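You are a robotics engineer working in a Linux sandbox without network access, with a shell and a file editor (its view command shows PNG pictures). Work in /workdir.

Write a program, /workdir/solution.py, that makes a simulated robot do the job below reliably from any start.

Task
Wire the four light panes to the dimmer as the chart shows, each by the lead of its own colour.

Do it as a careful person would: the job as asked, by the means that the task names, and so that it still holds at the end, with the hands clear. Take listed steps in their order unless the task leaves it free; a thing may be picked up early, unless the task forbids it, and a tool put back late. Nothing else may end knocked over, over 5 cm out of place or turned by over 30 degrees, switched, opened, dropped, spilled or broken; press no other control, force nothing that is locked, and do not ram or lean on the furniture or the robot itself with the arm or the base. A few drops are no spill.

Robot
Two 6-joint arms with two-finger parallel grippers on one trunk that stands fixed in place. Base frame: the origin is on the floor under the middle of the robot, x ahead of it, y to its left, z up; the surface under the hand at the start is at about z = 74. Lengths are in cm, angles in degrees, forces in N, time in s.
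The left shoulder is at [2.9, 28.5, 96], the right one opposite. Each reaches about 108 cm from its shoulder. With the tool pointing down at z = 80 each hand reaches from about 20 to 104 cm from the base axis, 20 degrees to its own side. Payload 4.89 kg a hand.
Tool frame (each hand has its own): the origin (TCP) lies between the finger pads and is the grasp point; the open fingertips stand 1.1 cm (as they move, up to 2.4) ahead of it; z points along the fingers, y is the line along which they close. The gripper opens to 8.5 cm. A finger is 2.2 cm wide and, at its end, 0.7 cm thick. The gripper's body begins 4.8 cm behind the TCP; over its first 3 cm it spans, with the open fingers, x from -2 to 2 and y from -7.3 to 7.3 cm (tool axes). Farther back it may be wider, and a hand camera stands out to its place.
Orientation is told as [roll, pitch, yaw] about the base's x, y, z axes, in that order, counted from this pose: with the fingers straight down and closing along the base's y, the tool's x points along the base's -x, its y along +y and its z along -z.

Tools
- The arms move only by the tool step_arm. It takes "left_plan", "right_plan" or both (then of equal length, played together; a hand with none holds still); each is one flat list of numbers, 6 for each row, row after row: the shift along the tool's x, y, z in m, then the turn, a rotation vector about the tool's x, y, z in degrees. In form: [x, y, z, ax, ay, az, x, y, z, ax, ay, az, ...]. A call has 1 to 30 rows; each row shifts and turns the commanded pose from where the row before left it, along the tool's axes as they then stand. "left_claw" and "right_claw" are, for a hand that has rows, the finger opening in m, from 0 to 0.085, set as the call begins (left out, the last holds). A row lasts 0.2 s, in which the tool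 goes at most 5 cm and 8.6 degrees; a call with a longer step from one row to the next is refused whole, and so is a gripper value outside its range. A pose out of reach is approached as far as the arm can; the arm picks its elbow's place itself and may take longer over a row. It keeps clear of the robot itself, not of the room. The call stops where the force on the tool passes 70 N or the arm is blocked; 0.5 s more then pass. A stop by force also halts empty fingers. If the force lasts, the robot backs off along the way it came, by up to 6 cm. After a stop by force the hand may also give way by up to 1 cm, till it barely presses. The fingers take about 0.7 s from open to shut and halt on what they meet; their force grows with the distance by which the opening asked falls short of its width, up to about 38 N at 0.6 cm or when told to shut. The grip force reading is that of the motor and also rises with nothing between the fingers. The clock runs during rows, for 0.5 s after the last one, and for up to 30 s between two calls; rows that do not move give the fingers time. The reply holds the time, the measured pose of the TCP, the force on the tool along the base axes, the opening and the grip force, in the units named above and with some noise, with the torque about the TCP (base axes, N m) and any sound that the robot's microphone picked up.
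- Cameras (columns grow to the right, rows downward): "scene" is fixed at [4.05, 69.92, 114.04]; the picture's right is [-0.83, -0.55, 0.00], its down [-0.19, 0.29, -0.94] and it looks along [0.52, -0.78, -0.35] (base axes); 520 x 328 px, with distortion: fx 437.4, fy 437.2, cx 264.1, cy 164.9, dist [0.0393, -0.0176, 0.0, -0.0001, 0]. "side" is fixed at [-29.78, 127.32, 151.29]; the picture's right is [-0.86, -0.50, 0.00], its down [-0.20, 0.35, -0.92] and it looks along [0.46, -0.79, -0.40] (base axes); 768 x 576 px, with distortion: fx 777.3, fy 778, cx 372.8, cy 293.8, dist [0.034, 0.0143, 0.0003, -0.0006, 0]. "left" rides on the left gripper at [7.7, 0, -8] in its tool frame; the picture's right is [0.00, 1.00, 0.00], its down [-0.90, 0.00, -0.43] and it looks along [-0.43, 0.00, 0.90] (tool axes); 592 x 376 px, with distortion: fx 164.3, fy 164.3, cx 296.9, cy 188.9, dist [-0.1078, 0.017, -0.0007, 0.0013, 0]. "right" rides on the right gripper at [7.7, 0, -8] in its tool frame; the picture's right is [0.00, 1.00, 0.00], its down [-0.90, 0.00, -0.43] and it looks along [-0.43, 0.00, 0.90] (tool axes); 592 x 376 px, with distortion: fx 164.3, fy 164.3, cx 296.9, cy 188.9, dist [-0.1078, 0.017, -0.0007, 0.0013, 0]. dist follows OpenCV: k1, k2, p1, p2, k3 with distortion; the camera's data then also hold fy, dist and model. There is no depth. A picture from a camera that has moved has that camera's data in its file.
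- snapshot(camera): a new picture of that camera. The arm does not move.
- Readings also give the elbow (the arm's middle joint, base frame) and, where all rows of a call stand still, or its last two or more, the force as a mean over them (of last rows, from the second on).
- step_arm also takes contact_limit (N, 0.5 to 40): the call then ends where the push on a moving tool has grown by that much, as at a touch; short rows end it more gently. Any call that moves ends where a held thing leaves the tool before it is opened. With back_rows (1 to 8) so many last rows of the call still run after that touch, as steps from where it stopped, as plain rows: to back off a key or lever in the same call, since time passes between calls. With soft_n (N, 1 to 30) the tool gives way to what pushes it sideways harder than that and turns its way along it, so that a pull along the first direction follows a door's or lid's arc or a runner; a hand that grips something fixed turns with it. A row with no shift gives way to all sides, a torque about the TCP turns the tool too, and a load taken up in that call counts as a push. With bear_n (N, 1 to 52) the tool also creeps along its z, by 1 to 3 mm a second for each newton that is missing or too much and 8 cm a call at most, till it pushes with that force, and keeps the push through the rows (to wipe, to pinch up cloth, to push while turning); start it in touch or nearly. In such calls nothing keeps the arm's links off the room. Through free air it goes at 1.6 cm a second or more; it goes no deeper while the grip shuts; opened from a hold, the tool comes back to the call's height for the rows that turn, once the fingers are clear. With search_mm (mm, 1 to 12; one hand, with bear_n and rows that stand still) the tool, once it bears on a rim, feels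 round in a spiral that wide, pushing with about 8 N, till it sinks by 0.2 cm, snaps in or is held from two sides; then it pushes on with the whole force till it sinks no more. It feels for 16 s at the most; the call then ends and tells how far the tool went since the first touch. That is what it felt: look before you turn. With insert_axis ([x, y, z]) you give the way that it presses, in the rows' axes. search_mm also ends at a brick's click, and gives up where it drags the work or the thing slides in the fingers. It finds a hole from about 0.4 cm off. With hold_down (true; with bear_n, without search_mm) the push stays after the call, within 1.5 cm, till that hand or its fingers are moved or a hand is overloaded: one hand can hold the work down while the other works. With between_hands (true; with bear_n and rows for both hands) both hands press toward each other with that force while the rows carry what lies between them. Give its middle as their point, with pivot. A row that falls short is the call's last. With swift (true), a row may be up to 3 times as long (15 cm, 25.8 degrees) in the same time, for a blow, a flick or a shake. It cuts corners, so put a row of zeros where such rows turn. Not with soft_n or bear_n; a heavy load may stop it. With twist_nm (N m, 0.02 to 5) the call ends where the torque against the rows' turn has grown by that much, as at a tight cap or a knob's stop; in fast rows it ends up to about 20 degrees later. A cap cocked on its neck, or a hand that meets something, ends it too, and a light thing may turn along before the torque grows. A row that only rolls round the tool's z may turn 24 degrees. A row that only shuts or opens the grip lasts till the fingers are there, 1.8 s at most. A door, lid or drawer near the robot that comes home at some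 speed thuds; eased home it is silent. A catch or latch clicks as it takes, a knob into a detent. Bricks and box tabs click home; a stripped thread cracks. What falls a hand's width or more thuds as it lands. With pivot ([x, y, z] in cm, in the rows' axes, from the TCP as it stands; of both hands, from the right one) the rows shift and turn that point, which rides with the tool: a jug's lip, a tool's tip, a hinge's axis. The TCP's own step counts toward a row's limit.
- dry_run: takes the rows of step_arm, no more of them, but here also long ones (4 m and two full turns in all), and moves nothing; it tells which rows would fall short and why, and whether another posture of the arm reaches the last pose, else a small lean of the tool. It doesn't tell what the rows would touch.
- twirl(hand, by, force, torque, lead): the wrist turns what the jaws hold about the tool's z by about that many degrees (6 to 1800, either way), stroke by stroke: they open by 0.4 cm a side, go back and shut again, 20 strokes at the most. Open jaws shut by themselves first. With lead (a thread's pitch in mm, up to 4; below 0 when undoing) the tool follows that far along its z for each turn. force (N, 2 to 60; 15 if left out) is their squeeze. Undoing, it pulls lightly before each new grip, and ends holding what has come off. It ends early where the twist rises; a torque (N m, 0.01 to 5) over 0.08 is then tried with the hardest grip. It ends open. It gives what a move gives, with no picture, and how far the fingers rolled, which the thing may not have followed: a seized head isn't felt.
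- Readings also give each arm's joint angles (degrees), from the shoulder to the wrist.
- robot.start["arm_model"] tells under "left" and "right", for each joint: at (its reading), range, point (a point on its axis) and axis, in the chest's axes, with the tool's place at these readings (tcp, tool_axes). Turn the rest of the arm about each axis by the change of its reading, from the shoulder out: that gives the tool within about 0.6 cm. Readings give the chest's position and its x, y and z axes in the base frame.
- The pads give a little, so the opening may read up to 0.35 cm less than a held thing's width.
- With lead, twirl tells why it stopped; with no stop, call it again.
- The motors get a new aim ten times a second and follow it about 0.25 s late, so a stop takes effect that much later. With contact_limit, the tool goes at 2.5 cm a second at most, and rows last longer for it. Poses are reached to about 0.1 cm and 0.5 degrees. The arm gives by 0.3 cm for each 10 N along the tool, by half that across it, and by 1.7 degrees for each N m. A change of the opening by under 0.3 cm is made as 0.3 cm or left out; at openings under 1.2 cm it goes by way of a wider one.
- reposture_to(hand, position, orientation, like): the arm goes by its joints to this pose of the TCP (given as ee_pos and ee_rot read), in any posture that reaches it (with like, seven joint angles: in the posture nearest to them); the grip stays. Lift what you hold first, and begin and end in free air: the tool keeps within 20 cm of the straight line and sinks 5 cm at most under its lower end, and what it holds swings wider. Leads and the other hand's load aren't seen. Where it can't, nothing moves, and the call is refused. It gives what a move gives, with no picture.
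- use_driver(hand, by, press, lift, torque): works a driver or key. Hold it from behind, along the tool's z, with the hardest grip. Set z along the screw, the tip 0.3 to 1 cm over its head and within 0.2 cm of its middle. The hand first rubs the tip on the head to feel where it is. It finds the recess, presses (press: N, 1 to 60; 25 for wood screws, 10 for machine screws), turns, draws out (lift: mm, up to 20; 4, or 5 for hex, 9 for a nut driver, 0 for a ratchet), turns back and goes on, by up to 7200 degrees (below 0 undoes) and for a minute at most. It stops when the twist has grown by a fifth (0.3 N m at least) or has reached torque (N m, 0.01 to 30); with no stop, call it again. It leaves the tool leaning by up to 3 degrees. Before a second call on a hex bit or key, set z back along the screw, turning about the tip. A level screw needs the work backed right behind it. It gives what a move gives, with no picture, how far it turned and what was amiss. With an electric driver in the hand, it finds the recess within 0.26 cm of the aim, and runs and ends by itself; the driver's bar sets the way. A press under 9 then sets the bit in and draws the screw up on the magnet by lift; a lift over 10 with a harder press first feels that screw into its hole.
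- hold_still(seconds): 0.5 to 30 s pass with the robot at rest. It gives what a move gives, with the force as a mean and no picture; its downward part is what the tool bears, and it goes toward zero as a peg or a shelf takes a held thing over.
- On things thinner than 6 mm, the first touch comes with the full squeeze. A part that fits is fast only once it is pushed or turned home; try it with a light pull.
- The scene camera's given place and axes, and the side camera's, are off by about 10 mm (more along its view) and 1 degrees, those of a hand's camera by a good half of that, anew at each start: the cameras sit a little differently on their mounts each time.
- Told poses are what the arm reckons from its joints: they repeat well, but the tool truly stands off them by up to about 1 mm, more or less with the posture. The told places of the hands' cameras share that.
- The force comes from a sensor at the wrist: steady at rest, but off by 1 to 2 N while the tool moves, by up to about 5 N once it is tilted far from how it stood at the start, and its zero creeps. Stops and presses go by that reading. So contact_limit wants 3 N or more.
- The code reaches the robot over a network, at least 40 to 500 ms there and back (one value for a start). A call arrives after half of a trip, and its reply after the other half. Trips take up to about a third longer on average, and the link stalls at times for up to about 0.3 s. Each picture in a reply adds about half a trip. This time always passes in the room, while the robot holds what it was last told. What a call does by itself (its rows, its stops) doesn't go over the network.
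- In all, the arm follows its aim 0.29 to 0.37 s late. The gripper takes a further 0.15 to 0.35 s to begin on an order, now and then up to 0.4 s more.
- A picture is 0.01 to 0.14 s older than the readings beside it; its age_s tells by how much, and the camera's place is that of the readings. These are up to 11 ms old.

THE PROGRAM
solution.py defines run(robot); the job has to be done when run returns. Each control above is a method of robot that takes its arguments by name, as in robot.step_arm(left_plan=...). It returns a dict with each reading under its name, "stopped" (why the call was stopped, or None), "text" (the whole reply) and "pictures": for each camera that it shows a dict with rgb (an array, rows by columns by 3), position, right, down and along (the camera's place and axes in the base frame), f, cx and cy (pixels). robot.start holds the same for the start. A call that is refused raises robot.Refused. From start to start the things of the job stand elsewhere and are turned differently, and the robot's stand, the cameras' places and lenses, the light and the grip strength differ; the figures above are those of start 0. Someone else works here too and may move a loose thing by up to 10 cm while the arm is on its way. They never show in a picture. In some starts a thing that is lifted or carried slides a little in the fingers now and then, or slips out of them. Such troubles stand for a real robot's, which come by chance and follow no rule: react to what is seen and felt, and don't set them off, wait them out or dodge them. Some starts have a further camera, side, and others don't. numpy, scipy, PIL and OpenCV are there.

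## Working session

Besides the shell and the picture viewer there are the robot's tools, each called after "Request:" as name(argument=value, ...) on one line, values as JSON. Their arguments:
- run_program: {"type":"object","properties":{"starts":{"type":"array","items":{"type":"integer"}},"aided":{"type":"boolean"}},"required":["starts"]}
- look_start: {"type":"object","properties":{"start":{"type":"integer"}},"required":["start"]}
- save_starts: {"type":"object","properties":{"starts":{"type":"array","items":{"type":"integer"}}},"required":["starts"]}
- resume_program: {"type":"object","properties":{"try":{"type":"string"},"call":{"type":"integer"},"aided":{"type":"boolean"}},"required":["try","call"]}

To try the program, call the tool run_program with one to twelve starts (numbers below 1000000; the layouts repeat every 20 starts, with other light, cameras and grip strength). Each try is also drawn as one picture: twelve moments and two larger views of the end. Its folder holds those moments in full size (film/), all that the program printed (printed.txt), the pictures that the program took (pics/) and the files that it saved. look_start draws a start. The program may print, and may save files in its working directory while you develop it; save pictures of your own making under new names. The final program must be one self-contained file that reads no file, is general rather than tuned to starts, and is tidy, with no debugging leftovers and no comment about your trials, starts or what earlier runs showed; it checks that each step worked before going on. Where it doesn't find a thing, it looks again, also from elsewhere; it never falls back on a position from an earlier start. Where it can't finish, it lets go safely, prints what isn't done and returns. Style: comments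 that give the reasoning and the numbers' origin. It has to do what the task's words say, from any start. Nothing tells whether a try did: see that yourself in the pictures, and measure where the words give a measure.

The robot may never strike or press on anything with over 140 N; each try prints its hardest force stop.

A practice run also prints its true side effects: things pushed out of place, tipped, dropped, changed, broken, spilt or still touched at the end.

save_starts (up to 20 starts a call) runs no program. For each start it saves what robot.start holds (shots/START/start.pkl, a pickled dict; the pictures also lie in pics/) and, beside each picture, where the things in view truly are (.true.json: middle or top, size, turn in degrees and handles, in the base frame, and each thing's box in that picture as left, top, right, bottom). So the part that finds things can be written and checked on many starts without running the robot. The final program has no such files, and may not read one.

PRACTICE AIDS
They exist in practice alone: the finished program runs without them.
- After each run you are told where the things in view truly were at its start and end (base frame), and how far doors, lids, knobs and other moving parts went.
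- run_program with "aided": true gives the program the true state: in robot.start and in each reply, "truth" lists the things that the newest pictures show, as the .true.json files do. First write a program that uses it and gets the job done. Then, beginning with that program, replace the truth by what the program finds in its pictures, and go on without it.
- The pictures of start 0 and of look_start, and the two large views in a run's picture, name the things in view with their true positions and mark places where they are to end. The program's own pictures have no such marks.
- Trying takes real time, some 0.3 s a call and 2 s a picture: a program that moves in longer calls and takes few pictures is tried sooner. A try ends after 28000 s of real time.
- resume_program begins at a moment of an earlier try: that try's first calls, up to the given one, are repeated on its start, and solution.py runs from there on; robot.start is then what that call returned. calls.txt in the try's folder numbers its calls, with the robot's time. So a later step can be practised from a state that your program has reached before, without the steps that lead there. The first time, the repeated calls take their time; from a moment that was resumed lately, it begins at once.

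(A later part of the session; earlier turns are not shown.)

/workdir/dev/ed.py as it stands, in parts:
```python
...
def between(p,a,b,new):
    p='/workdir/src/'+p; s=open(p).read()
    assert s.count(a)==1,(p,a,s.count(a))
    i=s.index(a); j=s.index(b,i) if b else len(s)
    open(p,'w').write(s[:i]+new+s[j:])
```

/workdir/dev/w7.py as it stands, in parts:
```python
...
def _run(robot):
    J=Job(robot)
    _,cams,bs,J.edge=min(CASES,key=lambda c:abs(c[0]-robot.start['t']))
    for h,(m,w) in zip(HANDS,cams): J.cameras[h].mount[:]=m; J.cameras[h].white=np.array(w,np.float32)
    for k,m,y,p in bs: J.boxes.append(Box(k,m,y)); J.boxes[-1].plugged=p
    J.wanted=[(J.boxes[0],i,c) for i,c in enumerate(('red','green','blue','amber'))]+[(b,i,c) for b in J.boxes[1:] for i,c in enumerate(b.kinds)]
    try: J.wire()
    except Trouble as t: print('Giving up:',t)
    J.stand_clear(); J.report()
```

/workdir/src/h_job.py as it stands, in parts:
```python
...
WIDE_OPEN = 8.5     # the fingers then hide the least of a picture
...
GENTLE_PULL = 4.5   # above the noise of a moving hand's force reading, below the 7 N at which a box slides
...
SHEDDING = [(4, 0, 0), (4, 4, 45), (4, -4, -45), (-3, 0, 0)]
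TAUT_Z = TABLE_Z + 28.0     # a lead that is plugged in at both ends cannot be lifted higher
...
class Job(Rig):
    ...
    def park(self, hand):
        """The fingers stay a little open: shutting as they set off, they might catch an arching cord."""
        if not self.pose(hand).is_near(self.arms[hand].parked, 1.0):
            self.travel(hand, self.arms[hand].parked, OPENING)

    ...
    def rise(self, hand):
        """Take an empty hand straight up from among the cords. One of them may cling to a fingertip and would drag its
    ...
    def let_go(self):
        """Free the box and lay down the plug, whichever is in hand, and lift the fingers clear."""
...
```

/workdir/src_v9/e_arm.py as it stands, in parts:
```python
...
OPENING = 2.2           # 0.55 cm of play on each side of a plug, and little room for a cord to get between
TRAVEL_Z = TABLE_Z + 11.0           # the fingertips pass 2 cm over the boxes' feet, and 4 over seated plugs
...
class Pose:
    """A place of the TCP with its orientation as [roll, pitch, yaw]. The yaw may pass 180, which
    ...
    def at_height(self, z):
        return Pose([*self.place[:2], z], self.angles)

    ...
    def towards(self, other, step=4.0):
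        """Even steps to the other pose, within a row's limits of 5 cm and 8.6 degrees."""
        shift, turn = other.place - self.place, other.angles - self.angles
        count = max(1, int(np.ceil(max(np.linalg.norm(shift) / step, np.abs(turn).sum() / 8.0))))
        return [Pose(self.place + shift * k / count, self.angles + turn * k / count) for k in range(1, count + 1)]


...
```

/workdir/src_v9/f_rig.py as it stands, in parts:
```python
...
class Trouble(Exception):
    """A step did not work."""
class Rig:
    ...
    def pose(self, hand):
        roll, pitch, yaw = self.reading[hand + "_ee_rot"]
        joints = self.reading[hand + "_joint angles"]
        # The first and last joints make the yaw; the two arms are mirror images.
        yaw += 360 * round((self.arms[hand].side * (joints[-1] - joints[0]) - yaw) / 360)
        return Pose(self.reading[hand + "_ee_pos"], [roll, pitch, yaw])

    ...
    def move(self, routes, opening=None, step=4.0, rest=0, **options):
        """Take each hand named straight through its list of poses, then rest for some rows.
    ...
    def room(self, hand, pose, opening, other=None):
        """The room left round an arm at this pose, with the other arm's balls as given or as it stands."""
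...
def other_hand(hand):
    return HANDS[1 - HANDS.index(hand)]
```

View /tmp/a.png

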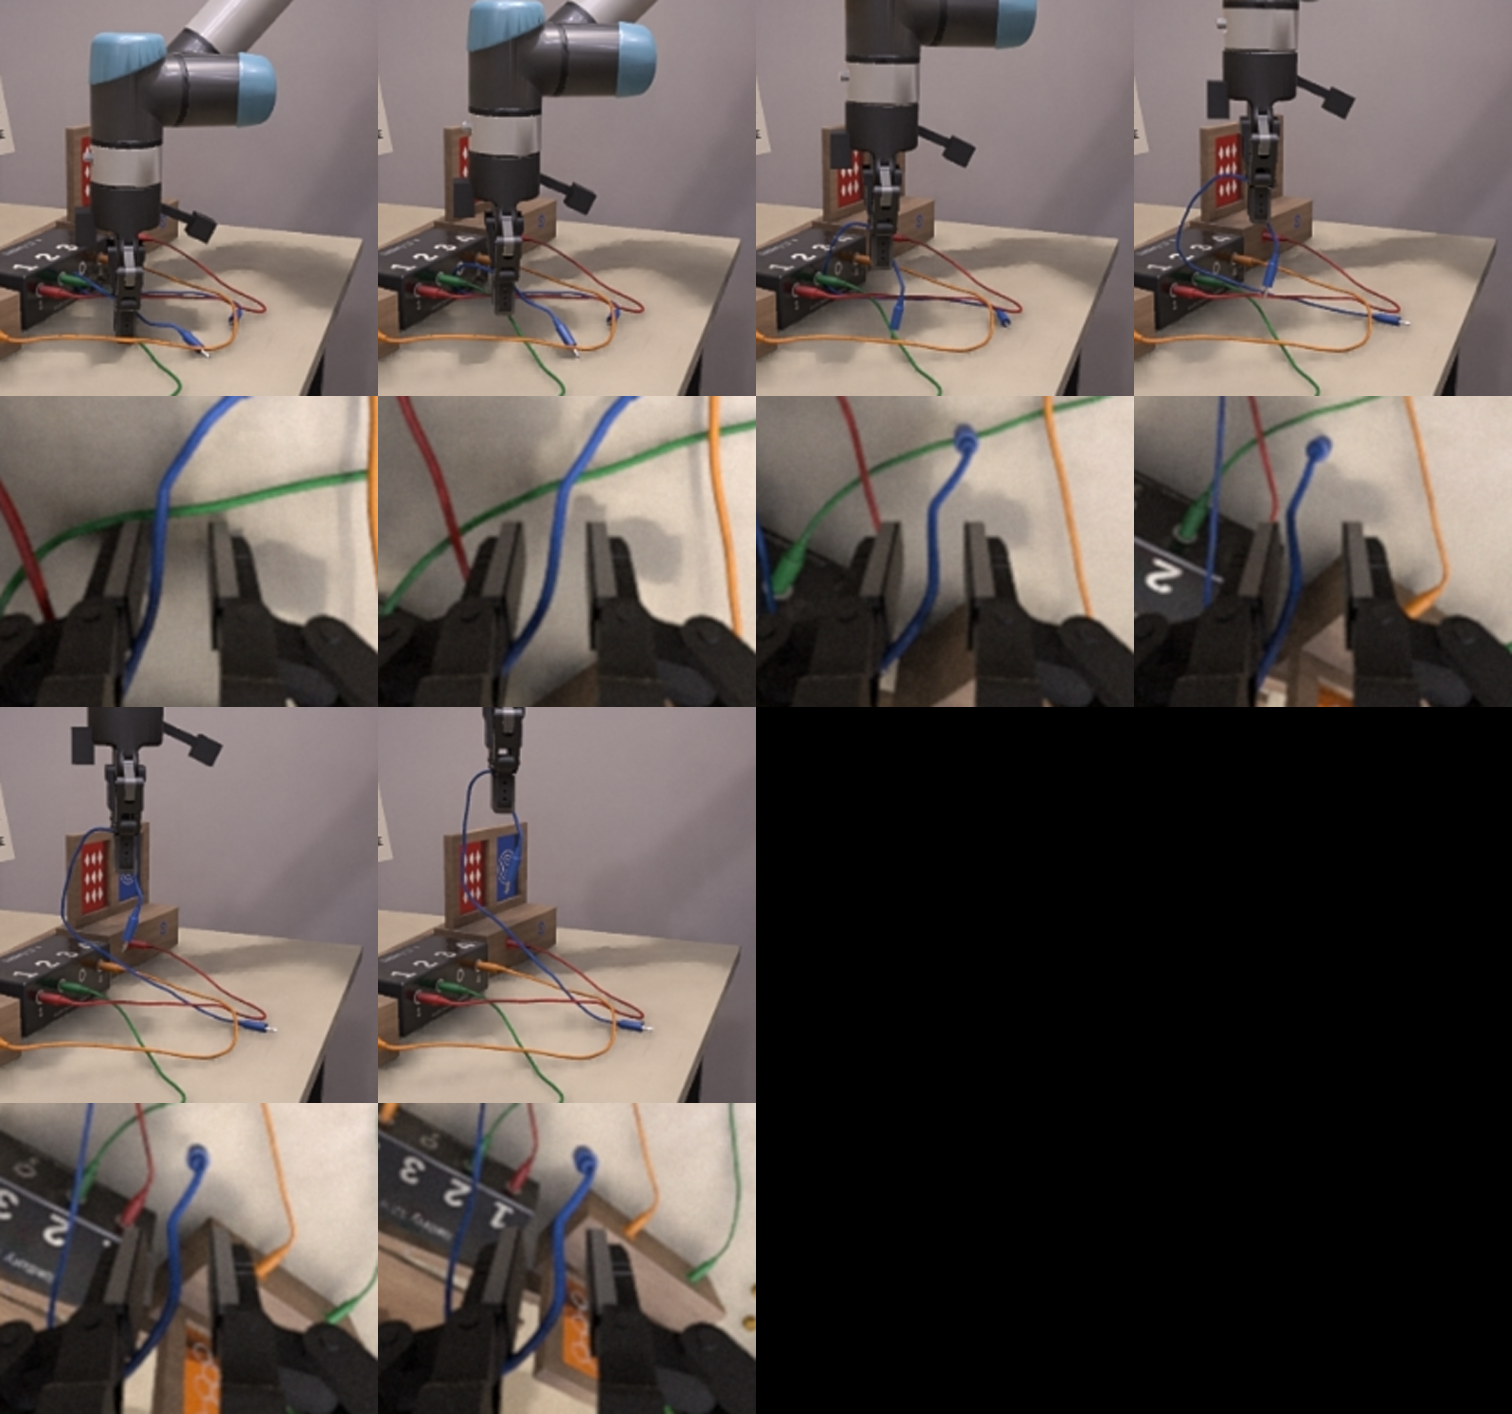

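```bash
cd /workdir && PYTHONPATH=dev python3 - <<'E'
from ed import *
between('h_job.py','    def rise(self, hand):','    def let_go(self):',
'''    def rise(self, hand):
        """Take an empty hand straight up from among the cords. One of them may cling to a fingertip and would drag its
        boxes along, so the hand stops at the least pull that can be felt, and gives slack until the cord drops off."""
        low = self.pose(hand).at_height(TRAVEL_Z)
        self.move({hand: [low]})
        with contextlib.suppress(Trouble):
            self.park(other_hand(hand))
        self.caught = hand
        for ahead, left, turn in SHEDDING:
            here = self.pose(hand)
            # A cord that arches between the fingers may rest on a pad's upper edge until they open wide.
            opening = WIDE_OPEN if self.room(hand, here, WIDE_OPEN) > 0.5 else OPENING
            steps = here.towards(here.at_height(TAUT_Z), 2.0)
            way = list(itertools.takewhile(lambda pose: self.room(hand, pose, opening) > 0, steps))
            if not self.move({hand: way}, opening, contact_limit=3):
                self.caught = None
                return
            self.move({hand: [self.pose(hand).at_height(TRAVEL_Z)]}, OPENING)
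            slack = Pose(low.place + [ahead, left, 0], low.angles + [0, 0, turn])
            if self.room(hand, slack, OPENING) > 0.5:
                self.move({hand: [slack]}, rest=1, contact_limit=GENTLE_PULL)
        raise Trouble("a cord clings to the fingers")

''')
E
grep -n "def let_go" src/h_job.py; sed 's/try: J.wire()/try: J.let_go(); J.robot.snapshot(camera="scene"); J.robot.snapshot(camera="right"); return/' dev/w7.py > /tmp/w8.py; dev/mk.sh dev/dbg.py /tmp/w8.py
```

```text
651:    def let_go(self):
```

Request:
resume_program(try="062_start406", call=398)

```text
start 406: the program ran to its end; ended at 853 s after 4 calls; force stops 0; side effects: lp blue lead is still touched; picture: runs/064_start406/film.png
truly, at the start (base frame, cm): green lead middle [48.5, -19.1, 74.3]; green plug middle [47.3, -5.6, 74.6], turned -109.0 degrees; green plug middle [52.1, -4.2, 74.6], turned -178.0 degrees; amber lead middle [36.8, 27.0, 74.2]; amber plug middle [34.6, 12.6, 74.5], turned 14.0 degrees; amber plug middle [39.4, 12.6, 74.5], turned 5.0 degrees; red lead middle [48.0, 26.5, 74.2]; red plug middle [45.5, 12.1, 74.5], turned 13.0 degrees; red plug middle [50.3, 12.1, 74.5], turned 5.0 degrees; blue lead middle [48.9, -7.6, 74.2]; blue plug middle [38.4, 2.5, 74.5], turned 37.0 degrees; blue plug middle [42.3, 5.4, 74.5], turned 42.0 degrees; red and blue screen middle [61.6, -23.9, 83.9], turned -98.0 degrees; green and amber screen middle [63.4, 24.4, 83.9], turned -103.0 degrees; wiring chart middle [83.4, 1.5, 91.3], turned -99.0 degrees; dimmer middle [62.2, 0.2, 77.3], turned -95.0 degrees
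truly, at the end (base frame, cm): green lead middle [45.8, 18.5, 75.6]; green plug middle [59.0, 30.7, 78.2], turned 74.0 degrees; green plug middle [56.7, 3.1, 78.2], turned 79.0 degrees; amber lead middle [44.1, 5.8, 76.4]; amber plug middle [55.9, -6.1, 78.2], turned -94.0 degrees; amber plug middle [56.7, 20.7, 78.2], turned 79.0 degrees; red lead middle [44.4, -5.6, 76.3]; red plug middle [56.6, -18.1, 78.2], turned -104.0 degrees; red plug middle [57.1, 7.6, 78.2], turned 85.0 degrees; blue lead middle [50.9, 2.7, 91.4]; blue plug middle [38.7, -1.2, 74.7], turned 92.0 degrees; blue plug middle [48.1, 6.2, 94.7], turned -4.0 degrees; dimmer middle [62.2, 0.2, 77.3], turned -95.0 degrees; green and amber screen middle [63.4, 24.4, 83.9], turned -103.0 degrees; wiring chart middle [83.4, 1.5, 91.3], turned -99.0 degrees; red and blue screen middle [61.6, -23.9, 83.9], turned -98.0 degrees
calls 4 real 13
```

Request:
resume_program(try="057_start406", call=377)

```text
start 406: the program ran to its end; ended at 794 s after 7 calls; force stops 0; side effects: none; picture: runs/065_start406/film.png
truly, at the start (base frame, cm): green lead middle [48.5, -19.1, 74.3]; green plug middle [47.3, -5.6, 74.6], turned -109.0 degrees; green plug middle [52.1, -4.2, 74.6], turned -178.0 degrees; amber lead middle [36.8, 27.0, 74.2]; amber plug middle [34.6, 12.6, 74.5], turned 14.0 degrees; amber plug middle [39.4, 12.6, 74.5], turned 5.0 degrees; red lead middle [48.0, 26.5, 74.2]; red plug middle [45.5, 12.1, 74.5], turned 13.0 degrees; red plug middle [50.3, 12.1, 74.5], turned 5.0 degrees; blue lead middle [48.9, -7.6, 74.2]; blue plug middle [38.4, 2.5, 74.5], turned 37.0 degrees; blue plug middle [42.3, 5.4, 74.5], turned 42.0 degrees; red and blue screen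 middle [61.6, -23.9, 83.9], turned -98.0 degrees; green and amber screen middle [63.4, 24.4, 83.9], turned -103.0 degrees; wiring chart middle [83.4, 1.5, 91.3], turned -99.0 degrees; dimmer middle [62.2, 0.2, 77.3], turned -95.0 degrees
truly, at the end (base frame, cm): green lead middle [45.6, 18.6, 75.7]; green plug middle [59.0, 30.7, 78.2], turned 74.0 degrees; green plug middle [56.5, 3.3, 78.2], turned 80.0 degrees; amber lead middle [44.2, 5.3, 76.2]; amber plug middle [55.3, -5.9, 78.2], turned -92.0 degrees; amber plug middle [56.7, 20.7, 78.2], turned 78.0 degrees; red lead middle [45.2, -4.4, 78.0]; red plug middle [56.6, -18.1, 78.2], turned -104.0 degrees; red plug middle [57.1, 7.8, 78.2], turned 84.0 degrees; blue lead middle [48.0, -9.6, 75.2]; blue plug middle [41.7, -2.9, 74.6], turned -21.0 degrees; blue plug middle [37.0, -3.4, 74.6], turned 35.0 degrees; dimmer middle [61.9, 0.3, 77.3], turned -97.0 degrees; red and blue screen middle [61.6, -23.9, 83.9], turned -98.0 degrees; green and amber screen middle [63.4, 24.4, 83.9], turned -103.0 degrees; wiring chart middle [83.4, 1.5, 91.3], turned -99.0 degrees
calls 7 real 16
```

```bash
cd /workdir && cp final_057.py solution.py; cut -c1-190 runs/06[45]_start406/log.txt
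```

```text
> rise (right)
  #1 t845/3 R 3r [47.88,8.05,84.97] [-0.1,-0.3,26.8] F[1.0,0.1,-0.6] g2.2  
  #2 t853/12 R 9r [47.86,8.07,101.92] [-0.1,-0.3,26.8] F[0.6,0.3,-0.6] g8.48 {'cl': 3, 'right_claw': 0.085} 
  #3 snap scene
  #4 snap right
> rise (right)
  #1 t781/1 R 1r [42.44,-3.65,84.98] [0.0,0.3,84.6] F[0.6,1.1,-0.5] g2.24  
  #2 t782/4 R 9r [42.65,-3.65,85.87] [-0.3,0.1,84.4] F[4.0,0.3,-1.6] g8.48 {'cl': 3, 'right_claw': 0.085} STOP row 1 (right hand): limit
  #3 t784/7 R 1r [42.47,-3.62,85.00] [0.1,0.3,84.4] F[0.9,0.5,0.4] g2.2 {'right_claw': 0.022} 
  #4 t786/10 R 2r [46.43,-3.67,85.02] [-0.3,0.1,84.4] F[-0.1,0.3,0.3] g2.2 {'cl': 4.5} 
  #5 t794/15 R 9r [46.44,-3.69,102.02] [-0.3,0.1,84.4] F[0.9,0.2,-0.3] g8.53 {'cl': 3, 'right_claw': 0.085} 
  #6 snap scene
  #7 snap right
```

```bash
cd /workdir && PYTHONPATH=dev python3 - <<'E'
from ed import *
between('h_job.py','    def rise(self, hand):','    def let_go(self):',
'''    def rise(self, hand):
        """Take an empty hand straight up from among the cords. One of them may cling to a fingertip and would drag its
        boxes along, so the hand stops at the least pull that can be felt, and gives slack until the cord drops off."""
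        low, gap = self.pose(hand).at_height(TRAVEL_Z), self.gap(hand)
        self.move({hand: [low]})
        with contextlib.suppress(Trouble):      # failing that, the hand rises only as far as the other leaves it room
            self.park(other_hand(hand))
        self.caught = hand
        for ahead, left, turn in SHEDDING:
            steps = self.pose(hand).towards(self.pose(hand).at_height(TAUT_Z), 2.0)
            way = list(itertools.takewhile(lambda pose: self.room(hand, pose, gap) > 0, steps))
            if not self.move({hand: way}, contact_limit=3):
                self.caught = None
                return
            self.move({hand: [self.pose(hand).at_height(TRAVEL_Z)]})
            slack = Pose(low.place + [ahead, left, 0], low.angles + [0, 0, turn])
            if self.room(hand, slack, gap) > 0.5:
                self.move({hand: [slack]}, rest=1, contact_limit=GENTLE_PULL)
        raise Trouble("a cord clings to the fingers")

''')
E
dev/mk.sh dev/dbg.py
```

```text
(no output)
```

Request:
run_program(starts=[412,413,414,415,416,417,418,419,426,446,434,420])

```text
start 412: the program ran to its end; ended at 1265 s after 562 calls; force stops 0; side effects: none; picture: runs/066_start412/film.png
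truly, at the start (base frame, cm): green lead middle [48.4, -16.2, 74.2]; green plug middle [43.3, -3.5, 74.5], turned -164.0 degrees; green plug middle [47.6, -1.4, 74.5], turned 27.0 degrees; amber lead middle [32.8, 23.1, 74.2]; amber plug middle [27.7, 9.5, 74.5], turned 2.0 degrees; amber plug middle [32.4, 8.6, 74.5], turned -6.0 degrees; red lead middle [43.3, 29.5, 74.2]; red plug middle [43.7, 14.9, 74.5], turned 25.0 degrees; red plug middle [48.4, 15.8, 74.5], turned 17.0 degrees; blue lead middle [37.0, -18.2, 74.2]; blue plug middle [31.9, -4.6, 74.5], turned 163.0 degrees; blue plug middle [36.6, -3.7, 74.5], turned 15.0 degrees; green and amber screen middle [59.4, 23.9, 83.9], turned -82.0 degrees; dimmer middle [58.0, 0.3, 77.3], turned -96.0 degrees; red and blue screen middle [56.7, -24.3, 83.9], turned -101.0 degrees; brass thumb nut middle [60.5, 40.0, 74.7], turned 90.0 degrees
truly, at the end (base frame, cm): green lead middle [42.3, 14.8, 75.7]; green plug middle [52.5, 3.2, 78.2], turned 78.0 degrees; green plug middle [53.1, 28.1, 78.2], turned 96.0 degrees; amber lead middle [40.1, 6.9, 75.8]; amber plug middle [51.6, -6.0, 78.2], turned -99.0 degrees; amber plug middle [54.5, 18.0, 78.2], turned -125.0 degrees; red lead middle [40.2, -5.7, 75.7]; red plug middle [52.2, -18.2, 78.2], turned 83.0 degrees; red plug middle [53.1, 7.7, 78.2], turned 85.0 degrees; blue lead middle [40.6, -13.5, 76.2]; blue plug middle [52.0, -1.4, 78.2], turned 84.0 degrees; blue plug middle [50.3, -28.2, 78.2], turned -94.0 degrees
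All four panes are wired as the chart shows.
calls 562 real 1058

start 413: the program ran to its end; ended at 1008 s after 477 calls; force stops 0; side effects: none; picture: runs/066_start413/film.png
truly, at the start (base frame, cm): green lead middle [43.0, -29.7, 74.2]; green plug middle [39.0, -15.7, 74.5], turned 152.0 degrees; green plug middle [43.8, -15.1, 74.5], turned 11.0 degrees; amber lead middle [38.8, 23.7, 74.2]; amber plug middle [37.8, 9.2, 74.5], turned 19.0 degrees; amber plug middle [42.6, 9.6, 74.5], turned 10.0 degrees; red lead middle [49.3, 20.0, 74.2]; red plug middle [46.5, 5.7, 74.5], turned 12.0 degrees; red plug middle [51.3, 5.6, 74.5], turned 4.0 degrees; blue lead middle [30.6, -21.2, 74.2]; blue plug middle [29.0, -6.7, 74.5], turned 148.0 degrees; blue plug middle [33.8, -7.0, 74.5], turned 1.0 degrees; green and amber screen middle [59.2, 13.8, 83.9], turned -87.0 degrees; brass thumb nut middle [60.5, 30.0, 74.7], turned 90.0 degrees; red and blue screen middle [59.3, -33.1, 83.9], turned -94.0 degrees; dimmer middle [59.6, -9.8, 77.3], turned -93.0 degrees
truly, at the end (base frame, cm): green lead middle [41.1, 3.6, 75.8]; green plug middle [53.2, 18.5, 78.2], turned -71.0 degrees; green plug middle [54.1, -7.2, 78.2], turned 66.0 degrees; amber lead middle [41.4, -1.9, 75.9]; amber plug middle [53.7, -16.4, 78.2], turned -96.0 degrees; amber plug middle [53.7, 8.4, 78.2], turned -100.0 degrees; red lead middle [42.1, -17.6, 75.6]; red plug middle [53.9, -27.6, 78.2], turned -118.0 degrees; red plug middle [54.3, -2.6, 78.2], turned 89.0 degrees; blue lead middle [41.4, -23.6, 75.7]; blue plug middle [53.9, -11.8, 78.2], turned 77.0 degrees; blue plug middle [53.2, -37.8, 78.2], turned 85.0 degrees; grooved post middle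 [58.2, 48.0, 81.5], turned 0.0 degrees
All four panes are wired as the chart shows.
calls 477 real 951

start 414: the program ran to its end; ended at 1307 s after 511 calls; force stops 0; side effects: none; picture: runs/066_start414/film.png
truly, at the start (base frame, cm): green lead middle [50.9, -23.6, 74.2]; green plug middle [42.8, -11.5, 74.5], turned 71.0 degrees; green plug middle [47.2, -9.5, 74.5], turned 27.0 degrees; amber lead middle [38.3, 15.4, 74.2]; amber plug middle [35.7, 1.1, 74.5], turned 12.0 degrees; amber plug middle [40.5, 1.0, 74.5], turned 4.0 degrees; red lead middle [50.5, 15.6, 74.2]; red plug middle [50.1, 1.1, 74.5], turned 27.0 degrees; red plug middle [54.9, 1.8, 74.5], turned 14.0 degrees; blue lead middle [34.1, -28.9, 74.2]; blue plug middle [32.8, -14.4, 74.5], turned 147.0 degrees; blue plug middle [37.6, -14.8, 74.5], turned -1.0 degrees; green and amber screen middle [65.3, 23.9, 83.9], turned -88.0 degrees; red and blue screen middle [60.3, -23.1, 84.0], turned -86.0 degrees; dimmer middle [64.7, 0.0, 77.3], turned -87.0 degrees; brass thumb nut middle [65.5, 40.0, 74.7], turned 90.0 degrees
truly, at the end (base frame, cm): green lead middle [52.7, 9.8, 76.6]; green plug middle [59.3, 28.7, 78.2], turned -88.0 degrees; green plug middle [58.9, 2.0, 78.2], turned 93.0 degrees; amber lead middle [50.0, 5.0, 77.5]; amber plug middle [59.3, -7.2, 78.2], turned 97.0 degrees; amber plug middle [59.9, 18.5, 78.2], turned -99.0 degrees; red lead middle [50.8, -3.1, 76.9]; red plug middle [54.4, -18.3, 78.2], turned 97.0 degrees; red plug middle [58.5, 6.6, 78.2], turned 97.0 degrees; blue lead middle [44.6, -15.2, 75.8]; blue plug middle [59.1, -2.6, 78.2], turned 93.0 degrees; blue plug middle [55.1, -28.5, 78.2], turned 89.0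 degrees
All four panes are wired as the chart shows.
calls 511 real 1088

start 415: the program ran to its end; ended at 1116 s after 484 calls; force stops 0; side effects: none; picture: runs/066_start415/film.png
truly, at the start (base frame, cm): green lead middle [42.7, -30.8, 74.2]; green plug middle [43.6, -16.3, 74.5], turned 132.0 degrees; green plug middle [48.2, -17.3, 74.5], turned -9.0 degrees; amber lead middle [40.5, 26.5, 74.3]; amber plug middle [31.6, 13.9, 74.5], turned -28.0 degrees; amber plug middle [34.9, 14.3, 74.5], turned 151.0 degrees; red lead middle [44.2, 20.1, 74.3]; red plug middle [41.2, 4.2, 74.5], turned 172.0 degrees; red plug middle [45.9, 7.8, 74.5], turned 168.0 degrees; blue lead middle [30.5, -27.3, 74.2]; blue plug middle [30.8, -12.8, 74.5], turned 140.0 degrees; blue plug middle [35.5, -13.7, 74.5], turned -7.0 degrees; red and blue screen middle [57.3, -23.1, 83.9], turned -91.0 degrees; green and amber screen middle [55.3, 24.9, 83.9], turned -79.0 degrees; wiring chart middle [77.4, -10.8, 91.3], turned -77.0 degrees; brass thumb nut middle [60.5, 40.0, 74.7], turned 90.0 degrees
truly, at the end (base frame, cm): green lead middle [38.3, 13.9, 75.7]; green plug middle [48.8, 28.8, 78.2], turned 85.0 degrees; green plug middle [52.9, 2.6, 78.2], turned -88.0 degrees; amber lead middle [44.5, 4.4, 76.5]; amber plug middle [52.8, -6.6, 78.2], turned -85.0 degrees; amber plug middle [50.8, 18.8, 78.2], turned -115.0 degrees; red lead middle [39.7, -5.1, 75.6]; red plug middle [51.7, -17.9, 78.2], turned -96.0 degrees; red plug middle [53.0, 7.2, 78.2], turned 91.0 degrees; blue lead middle [39.6, -14.6, 75.6]; blue plug middle [52.9, -2.0, 78.2], turned 88.0 degrees; blue plug middle [51.4, -28.1, 78.2], turned -84.0 degrees
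All four panes are wired as the chart shows.
calls 484 real 985

start 416: the program ran to its end; ended at 1459 s after 628 calls; force stops 0; side effects: none; picture: runs/066_start416/film.png
truly, at the start (base frame, cm): green lead middle [51.4, -23.3, 74.2]; green plug middle [45.7, -10.9, 74.5], turned -168.0 degrees; green plug middle [49.8, -8.5, 74.5], turned 32.0 degrees; amber lead middle [47.0, 32.6, 74.2]; amber plug middle [47.7, 18.1, 74.5], turned 25.0 degrees; amber plug middle [52.4, 19.1, 74.5], turned 17.0 degrees; red lead middle [55.6, 13.5, 74.2]; red plug middle [49.1, 0.5, 74.5], turned 128.0 degrees; red plug middle [53.7, -0.9, 74.5], turned -8.0 degrees; blue lead middle [34.8, -21.6, 74.2]; blue plug middle [33.4, -7.1, 74.5], turned 147.0 degrees; blue plug middle [38.1, -7.4, 74.5], turned 0.0 degrees; red and blue screen middle [60.7, -22.1, 83.9], turned -80.0 degrees; green and amber screen middle [65.0, 23.8, 83.9], turned -86.0 degrees; brass thumb nut middle [60.0, 43.0, 74.7], turned 90.0 degrees; brass thumb nut middle [65.5, 40.0, 74.7], turned 90.0 degrees
truly, at the end (base frame, cm): green lead middle [49.9, 11.6, 76.4]; green plug middle [57.6, 3.1, 78.2], turned -86.0 degrees; green plug middle [58.4, 28.2, 78.2], turned 96.0 degrees; amber lead middle [45.8, 6.0, 75.4]; amber plug middle [58.0, -6.1, 78.2], turned -99.0 degrees; amber plug middle [59.3, 18.0, 78.2], turned 107.0 degrees; red lead middle [49.8, -2.6, 77.2]; red plug middle [57.4, 7.7, 78.2], turned 93.0 degrees; red plug middle [54.2, -17.9, 78.2], turned 98.0 degrees; blue lead middle [44.6, -13.4, 75.6]; blue plug middle [57.6, -1.5, 78.2], turned 91.0 degrees; blue plug middle [55.9, -28.0, 78.2], turned 82.0 degrees
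#538 carry: a cord holds the hand back
All four panes are wired as the chart shows.
calls 628 real 1340

start 417: the program ran to its end; ended at 1136 s after 512 calls; force stops 0; side effects: none; picture: runs/066_start417/film.png
truly, at the start (base frame, cm): green lead middle [48.8, -26.0, 74.2]; green plug middle [44.7, -12.0, 74.5], turned 152.0 degrees; green plug middle [49.4, -11.4, 74.5], turned 11.0 degrees; amber lead middle [33.9, 33.2, 74.2]; amber plug middle [33.5, 18.6, 74.5], turned 24.0 degrees; amber plug middle [37.9, 19.3, 74.5], turned 8.0 degrees; red lead middle [41.3, 27.0, 74.2]; red plug middle [39.2, 12.6, 74.5], turned 6.0 degrees; red plug middle [43.9, 12.7, 74.5], turned 13.0 degrees; blue lead middle [32.0, -14.6, 74.2]; blue plug middle [32.7, 0.0, 74.5], turned 139.0 degrees; blue plug middle [37.4, -1.1, 74.5], turned -9.0 degrees; red and blue screen middle [59.7, -23.8, 83.9], turned -89.0 degrees; green and amber screen middle [59.2, 25.2, 83.9], turned -82.0 degrees; wiring chart middle [77.0, -7.1, 91.3], turned -91.0 degrees; dimmer middle [59.3, -0.4, 77.3], turned -101.0 degrees
truly, at the end (base frame, cm): green lead middle [40.8, 15.9, 75.8]; green plug middle [52.9, 29.5, 78.2], turned -70.0 degrees; green plug middle [54.1, 2.9, 78.2], turned -92.0 degrees; amber lead middle [40.5, 7.8, 75.7]; amber plug middle [52.3, -6.1, 78.2], turned -105.0 degrees; amber plug middle [54.3, 19.4, 78.2], turned 104.0 degrees; red lead middle [42.7, -7.7, 75.8]; red plug middle [53.8, -18.8, 78.2], turned -113.0 degrees; red plug middle [55.0, 7.4, 78.2], turned 81.0 degrees; blue lead middle [42.0, -14.3, 75.7]; blue plug middle [53.2, -1.6, 78.2], turned 66.0 degrees; blue plug middle [54.1, -28.9, 78.2],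 turned -21.0 degrees
All four panes are wired as the chart shows.
calls 512 real 1022

start 418: the program ran to its end; ended at 1037 s after 489 calls; force stops 0; side effects: none; picture: runs/066_start418/film.png
truly, at the start (base frame, cm): green lead middle [39.7, -15.9, 74.5]; green plug middle [39.1, -1.6, 74.5], turned 4.0 degrees; green plug middle [43.8, -2.3, 74.5], turned -7.0 degrees; amber lead middle [31.6, 25.4, 74.3]; amber plug middle [26.6, 11.8, 74.5], turned -3.0 degrees; amber plug middle [31.3, 10.8, 74.5], turned -8.0 degrees; red lead middle [35.1, 22.7, 74.3]; red plug middle [38.3, 8.5, 74.5], turned 19.0 degrees; red plug middle [42.6, 10.3, 74.5], turned 23.0 degrees; blue lead middle [39.6, -24.8, 74.2]; blue plug middle [31.9, -12.5, 74.5], turned 54.0 degrees; blue plug middle [36.3, -10.7, 74.5], turned 26.0 degrees; red and blue screen middle [56.5, -23.9, 83.9], turned -99.0 degrees; green and amber screen middle [58.7, 24.2, 83.9], turned -103.0 degrees; dimmer middle [59.4, 0.1, 77.3], turned -100.0 degrees; brass thumb nut middle [60.5, 40.0, 74.7], turned 90.0 degrees
truly, at the end (base frame, cm): green lead middle [41.7, 17.6, 75.9]; green plug middle [54.4, 30.5, 78.2], turned -100.0 degrees; green plug middle [54.1, 3.4, 78.2], turned -94.0 degrees; amber lead middle [39.9, 8.7, 75.8]; amber plug middle [52.6, -5.7, 78.2], turned -103.0 degrees; amber plug middle [52.0, 20.5, 78.2], turned -107.0 degrees; red lead middle [40.8, -3.0, 75.7]; red plug middle [51.7, -17.9, 78.2], turned -103.0 degrees; red plug middle [54.9, 7.9, 78.2], turned 83.0 degrees; blue lead middle [39.4, -13.5, 77.0]; blue plug middle [53.4, -1.2, 78.2], turned -103.0 degrees; blue plug middle [50.1, -28.0, 78.2], turned -87.0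 degrees
All four panes are wired as the chart shows.
calls 489 real 918

start 419: the program ran to its end; ended at 1321 s after 572 calls; force stops 0; side effects: none; picture: runs/066_start419/film.png
truly, at the start (base frame, cm): green lead middle [37.5, -31.9, 74.2]; green plug middle [38.9, -17.4, 74.5], turned 130.0 degrees; green plug middle [43.5, -18.6, 74.5], turned -11.0 degrees; amber lead middle [49.6, 2.8, 74.2]; amber plug middle [38.9, -7.0, 74.5], turned -34.0 degrees; amber plug middle [42.6, -9.9, 74.5], turned 141.0 degrees; red lead middle [52.7, 25.1, 74.2]; red plug middle [43.7, 13.6, 74.5], turned -23.0 degrees; red plug middle [47.9, 11.3, 74.5], turned 149.0 degrees; blue lead middle [30.0, -21.1, 74.2]; blue plug middle [28.4, -6.6, 74.5], turned 148.0 degrees; blue plug middle [33.2, -6.9, 74.5], turned 0.0 degrees; red and blue screen middle [59.2, -28.3, 83.9], turned -90.0 degrees; green and amber screen middle [59.0, 18.4, 84.0], turned -91.0 degrees; wiring chart middle [80.2, -8.2, 91.3], turned -108.0 degrees; dimmer middle [58.8, -5.1, 77.4], turned -84.0 degrees
truly, at the end (base frame, cm): green lead middle [40.9, 9.1, 75.6]; green plug middle [53.6, 23.6, 78.2], turned 83.0 degrees; green plug middle [52.9, -3.3, 78.2], turned -82.0 degrees; amber lead middle [45.1, -1.9, 77.0]; amber plug middle [53.9, -12.5, 78.2], turned 96.0 degrees; amber plug middle [53.3, 13.4, 78.2], turned -92.0 degrees; red lead middle [40.2, -10.9, 75.4]; red plug middle [53.4, -23.3, 78.2], turned -103.0 degrees; red plug middle [52.6, 1.3, 78.2], turned 97.0 degrees; blue lead middle [40.9, -21.1, 75.6]; blue plug middle [53.4, -7.9, 78.2], turned 93.0 degrees; blue plug middle [53.4, -33.5, 78.2], turned 89.0 degrees
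All four panes are wired as the chart shows.
calls 572 real 1162

start 426: the program ran to its end; ended at 1422 s after 607 calls; force stops 0; side effects: none; picture: runs/066_start426/film.png
truly, at the start (base frame, cm): green lead middle [48.5, -19.1, 74.3]; green plug middle [47.3, -5.6, 74.6], turned -109.0 degrees; green plug middle [52.1, -4.2, 74.6], turned -178.0 degrees; amber lead middle [36.8, 27.0, 74.2]; amber plug middle [34.6, 12.6, 74.5], turned 14.0 degrees; amber plug middle [39.4, 12.6, 74.5], turned 5.0 degrees; red lead middle [48.0, 26.5, 74.2]; red plug middle [45.5, 12.1, 74.5], turned 13.0 degrees; red plug middle [50.3, 12.1, 74.5], turned 5.0 degrees; blue lead middle [48.9, -7.6, 74.2]; blue plug middle [38.4, 2.5, 74.5], turned 37.0 degrees; blue plug middle [42.3, 5.4, 74.5], turned 42.0 degrees; green and amber screen middle [63.4, 24.4, 83.9], turned -103.0 degrees; red and blue screen middle [61.6, -23.9, 83.9], turned -98.0 degrees; brass thumb nut middle [60.0, 43.0, 74.7], turned 90.0 degrees; brass thumb nut middle [65.5, 40.0, 74.7], turned 90.0 degrees
truly, at the end (base frame, cm): green lead middle [45.8, 18.2, 75.6]; green plug middle [59.1, 30.7, 78.2], turned 66.0 degrees; green plug middle [56.8, 3.0, 78.2], turned 81.0 degrees; amber lead middle [45.1, 4.4, 76.4]; amber plug middle [55.9, -6.1, 78.2], turned -99.0 degrees; amber plug middle [56.8, 20.7, 78.2], turned 82.0 degrees; red lead middle [45.7, -7.4, 76.1]; red plug middle [56.6, -18.3, 78.2], turned -121.0 degrees; red plug middle [57.1, 7.6, 78.2], turned 87.0 degrees; blue lead middle [45.8, -11.7, 76.9]; blue plug middle [56.3, -1.5, 78.2], turned 86.0 degrees; blue plug middle [55.5, -28.4, 78.2], turned 83.0 degrees
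#358 take: the fingers shut to 0.0 cm, which is not the plug's width
#419 carry: a cord holds the hand back
#440 draw_out: the right hand has no free way
All four panes are wired as the chart shows.
calls 607 real 1302

start 446: the program ran to its end; ended at 1499 s after 587 calls; force stops 0; side effects: none; picture: runs/066_start446/film.png
truly, at the start (base frame, cm): green lead middle [48.5, -19.1, 74.3]; green plug middle [47.3, -5.6, 74.6], turned -109.0 degrees; green plug middle [52.1, -4.2, 74.6], turned -178.0 degrees; amber lead middle [36.8, 27.0, 74.2]; amber plug middle [34.6, 12.6, 74.5], turned 14.0 degrees; amber plug middle [39.4, 12.6, 74.5], turned 5.0 degrees; red lead middle [48.0, 26.5, 74.2]; red plug middle [45.5, 12.1, 74.5], turned 13.0 degrees; red plug middle [50.3, 12.1, 74.5], turned 5.0 degrees; blue lead middle [48.9, -7.6, 74.2]; blue plug middle [38.4, 2.5, 74.5], turned 37.0 degrees; blue plug middle [42.3, 5.4, 74.5], turned 42.0 degrees; red and blue screen middle [61.6, -23.9, 83.9], turned -98.0 degrees; green and amber screen middle [63.4, 24.4, 83.9], turned -103.0 degrees; dimmer middle [62.2, 0.2, 77.3], turned -95.0 degrees; brass thumb nut middle [65.5, 40.0, 74.7], turned 90.0 degrees
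truly, at the end (base frame, cm): green lead middle [45.8, 18.3, 75.6]; green plug middle [59.1, 30.6, 78.2], turned 63.0 degrees; green plug middle [56.7, 3.0, 78.2], turned 4.0 degrees; amber lead middle [44.3, 5.3, 76.3]; amber plug middle [55.9, -6.1, 78.2], turned -96.0 degrees; amber plug middle [56.7, 20.7, 78.2], turned -121.0 degrees; red lead middle [44.5, -7.1, 76.4]; red plug middle [56.4, -18.1, 78.2], turned 93.0 degrees; red plug middle [57.1, 7.6, 78.2], turned 86.0 degrees; blue lead middle [44.5, -18.1, 76.6]; blue plug middle [56.3, -1.6, 78.2], turned 27.0 degrees; blue plug middle [55.3, -28.2, 78.2], turned -99.0 degrees
#376 take: the fingers shut to 0.0 cm, which is not the plug's width
#461 carry: a cord holds the hand back
#505 carry: a cord holds the hand back
All four panes are wired as the chart shows.
calls 587 real 1306

start 434: the program ran to its end; ended at 1291 s after 587 calls; force stops 0; side effects: none; picture: runs/066_start434/film.png
truly, at the start (base frame, cm): green lead middle [50.9, -23.6, 74.2]; green plug middle [42.8, -11.5, 74.5], turned 71.0 degrees; green plug middle [47.2, -9.5, 74.5], turned 27.0 degrees; amber lead middle [38.3, 15.4, 74.2]; amber plug middle [35.7, 1.1, 74.5], turned 12.0 degrees; amber plug middle [40.5, 1.0, 74.5], turned 4.0 degrees; red lead middle [50.5, 15.6, 74.2]; red plug middle [50.1, 1.1, 74.5], turned 27.0 degrees; red plug middle [54.9, 1.7, 74.5], turned 14.0 degrees; blue lead middle [34.0, -28.9, 74.2]; blue plug middle [32.8, -14.4, 74.5], turned 147.0 degrees; blue plug middle [37.6, -14.8, 74.5], turned -1.0 degrees; green and amber screen middle [65.3, 23.9, 83.9], turned -88.0 degrees; red and blue screen middle [60.3, -23.2, 84.0], turned -86.0 degrees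; brass thumb nut middle [60.0, 43.0, 74.7], turned 90.0 degrees; brass thumb nut middle [65.5, 40.0, 74.7], turned 90.0 degrees
truly, at the end (base frame, cm): green lead middle [47.4, 12.0, 75.8]; green plug middle [59.3, 28.7, 78.2], turned -79.0 degrees; green plug middle [58.9, 2.0, 78.2], turned -85.0 degrees; amber lead middle [46.9, 5.5, 75.8]; amber plug middle [59.5, -7.2, 78.2], turned -169.0 degrees; amber plug middle [59.8, 18.5, 78.2], turned -102.0 degrees; red lead middle [44.9, -5.0, 75.9]; red plug middle [58.6, 6.5, 78.2], turned -86.0 degrees; red plug middle [55.0, -18.4, 78.2], turned 79.0 degrees; blue lead middle [44.8, -15.2, 75.9]; blue plug middle [59.2, -2.6, 78.2], turned 93.0 degrees; blue plug middle [55.6, -28.6, 78.2], turned -70.0 degrees
All four panes are wired as the chart shows.
calls 587 real 1137

start 420: the program ran to its end; ended at 1268 s after 562 calls; force stops 0; side effects: none; picture: runs/066_start420/film.png
truly, at the start (base frame, cm): green lead middle [50.3, -19.3, 74.3]; green plug middle [45.2, -5.6, 74.5], turned -157.0 degrees; green plug middle [50.0, -4.9, 74.5], turned -173.0 degrees; amber lead middle [41.4, 29.2, 74.2]; amber plug middle [34.2, 16.6, 74.5], turned -8.0 degrees; amber plug middle [38.7, 14.9, 74.5], turned -16.0 degrees; red lead middle [43.6, 16.9, 74.2]; red plug middle [41.2, 2.5, 74.5], turned 38.0 degrees; red plug middle [45.4, 4.8, 74.5], turned 40.0 degrees; blue lead middle [44.3, -23.5, 74.3]; blue plug middle [35.6, -11.8, 74.5], turned 27.0 degrees; blue plug middle [40.0, -9.7, 74.5], turned 25.0 degrees; green and amber screen middle [65.6, 23.7, 83.9], turned -90.0 degrees; red and blue screen middle [64.3, -23.9, 83.9], turned -85.0 degrees; brass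 thumb nut middle [60.0, 43.0, 74.7], turned 90.0 degrees; brass thumb nut middle [65.5, 40.0, 74.7], turned 90.0 degrees
truly, at the end (base frame, cm): green lead middle [52.8, 12.4, 76.3]; green plug middle [59.8, 28.7, 78.2], turned 90.0 degrees; green plug middle [58.4, 1.9, 78.2], turned -86.0 degrees; amber lead middle [53.6, 8.6, 77.6]; amber plug middle [58.3, -7.3, 78.2], turned 89.0 degrees; amber plug middle [59.8, 18.6, 78.2], turned 91.0 degrees; red lead middle [53.5, 0.2, 77.2]; red plug middle [58.2, -19.2, 78.2], turned -87.0 degrees; red plug middle [58.5, 6.5, 78.2], turned 86.0 degrees; blue lead middle [53.0, -18.8, 76.9]; blue plug middle [58.4, -2.7, 78.2], turned 89.0 degrees; blue plug middle [59.1, -29.5, 78.2], turned -85.0 degrees
All four panes are wired as the chart shows.
calls 562 real 1270
```

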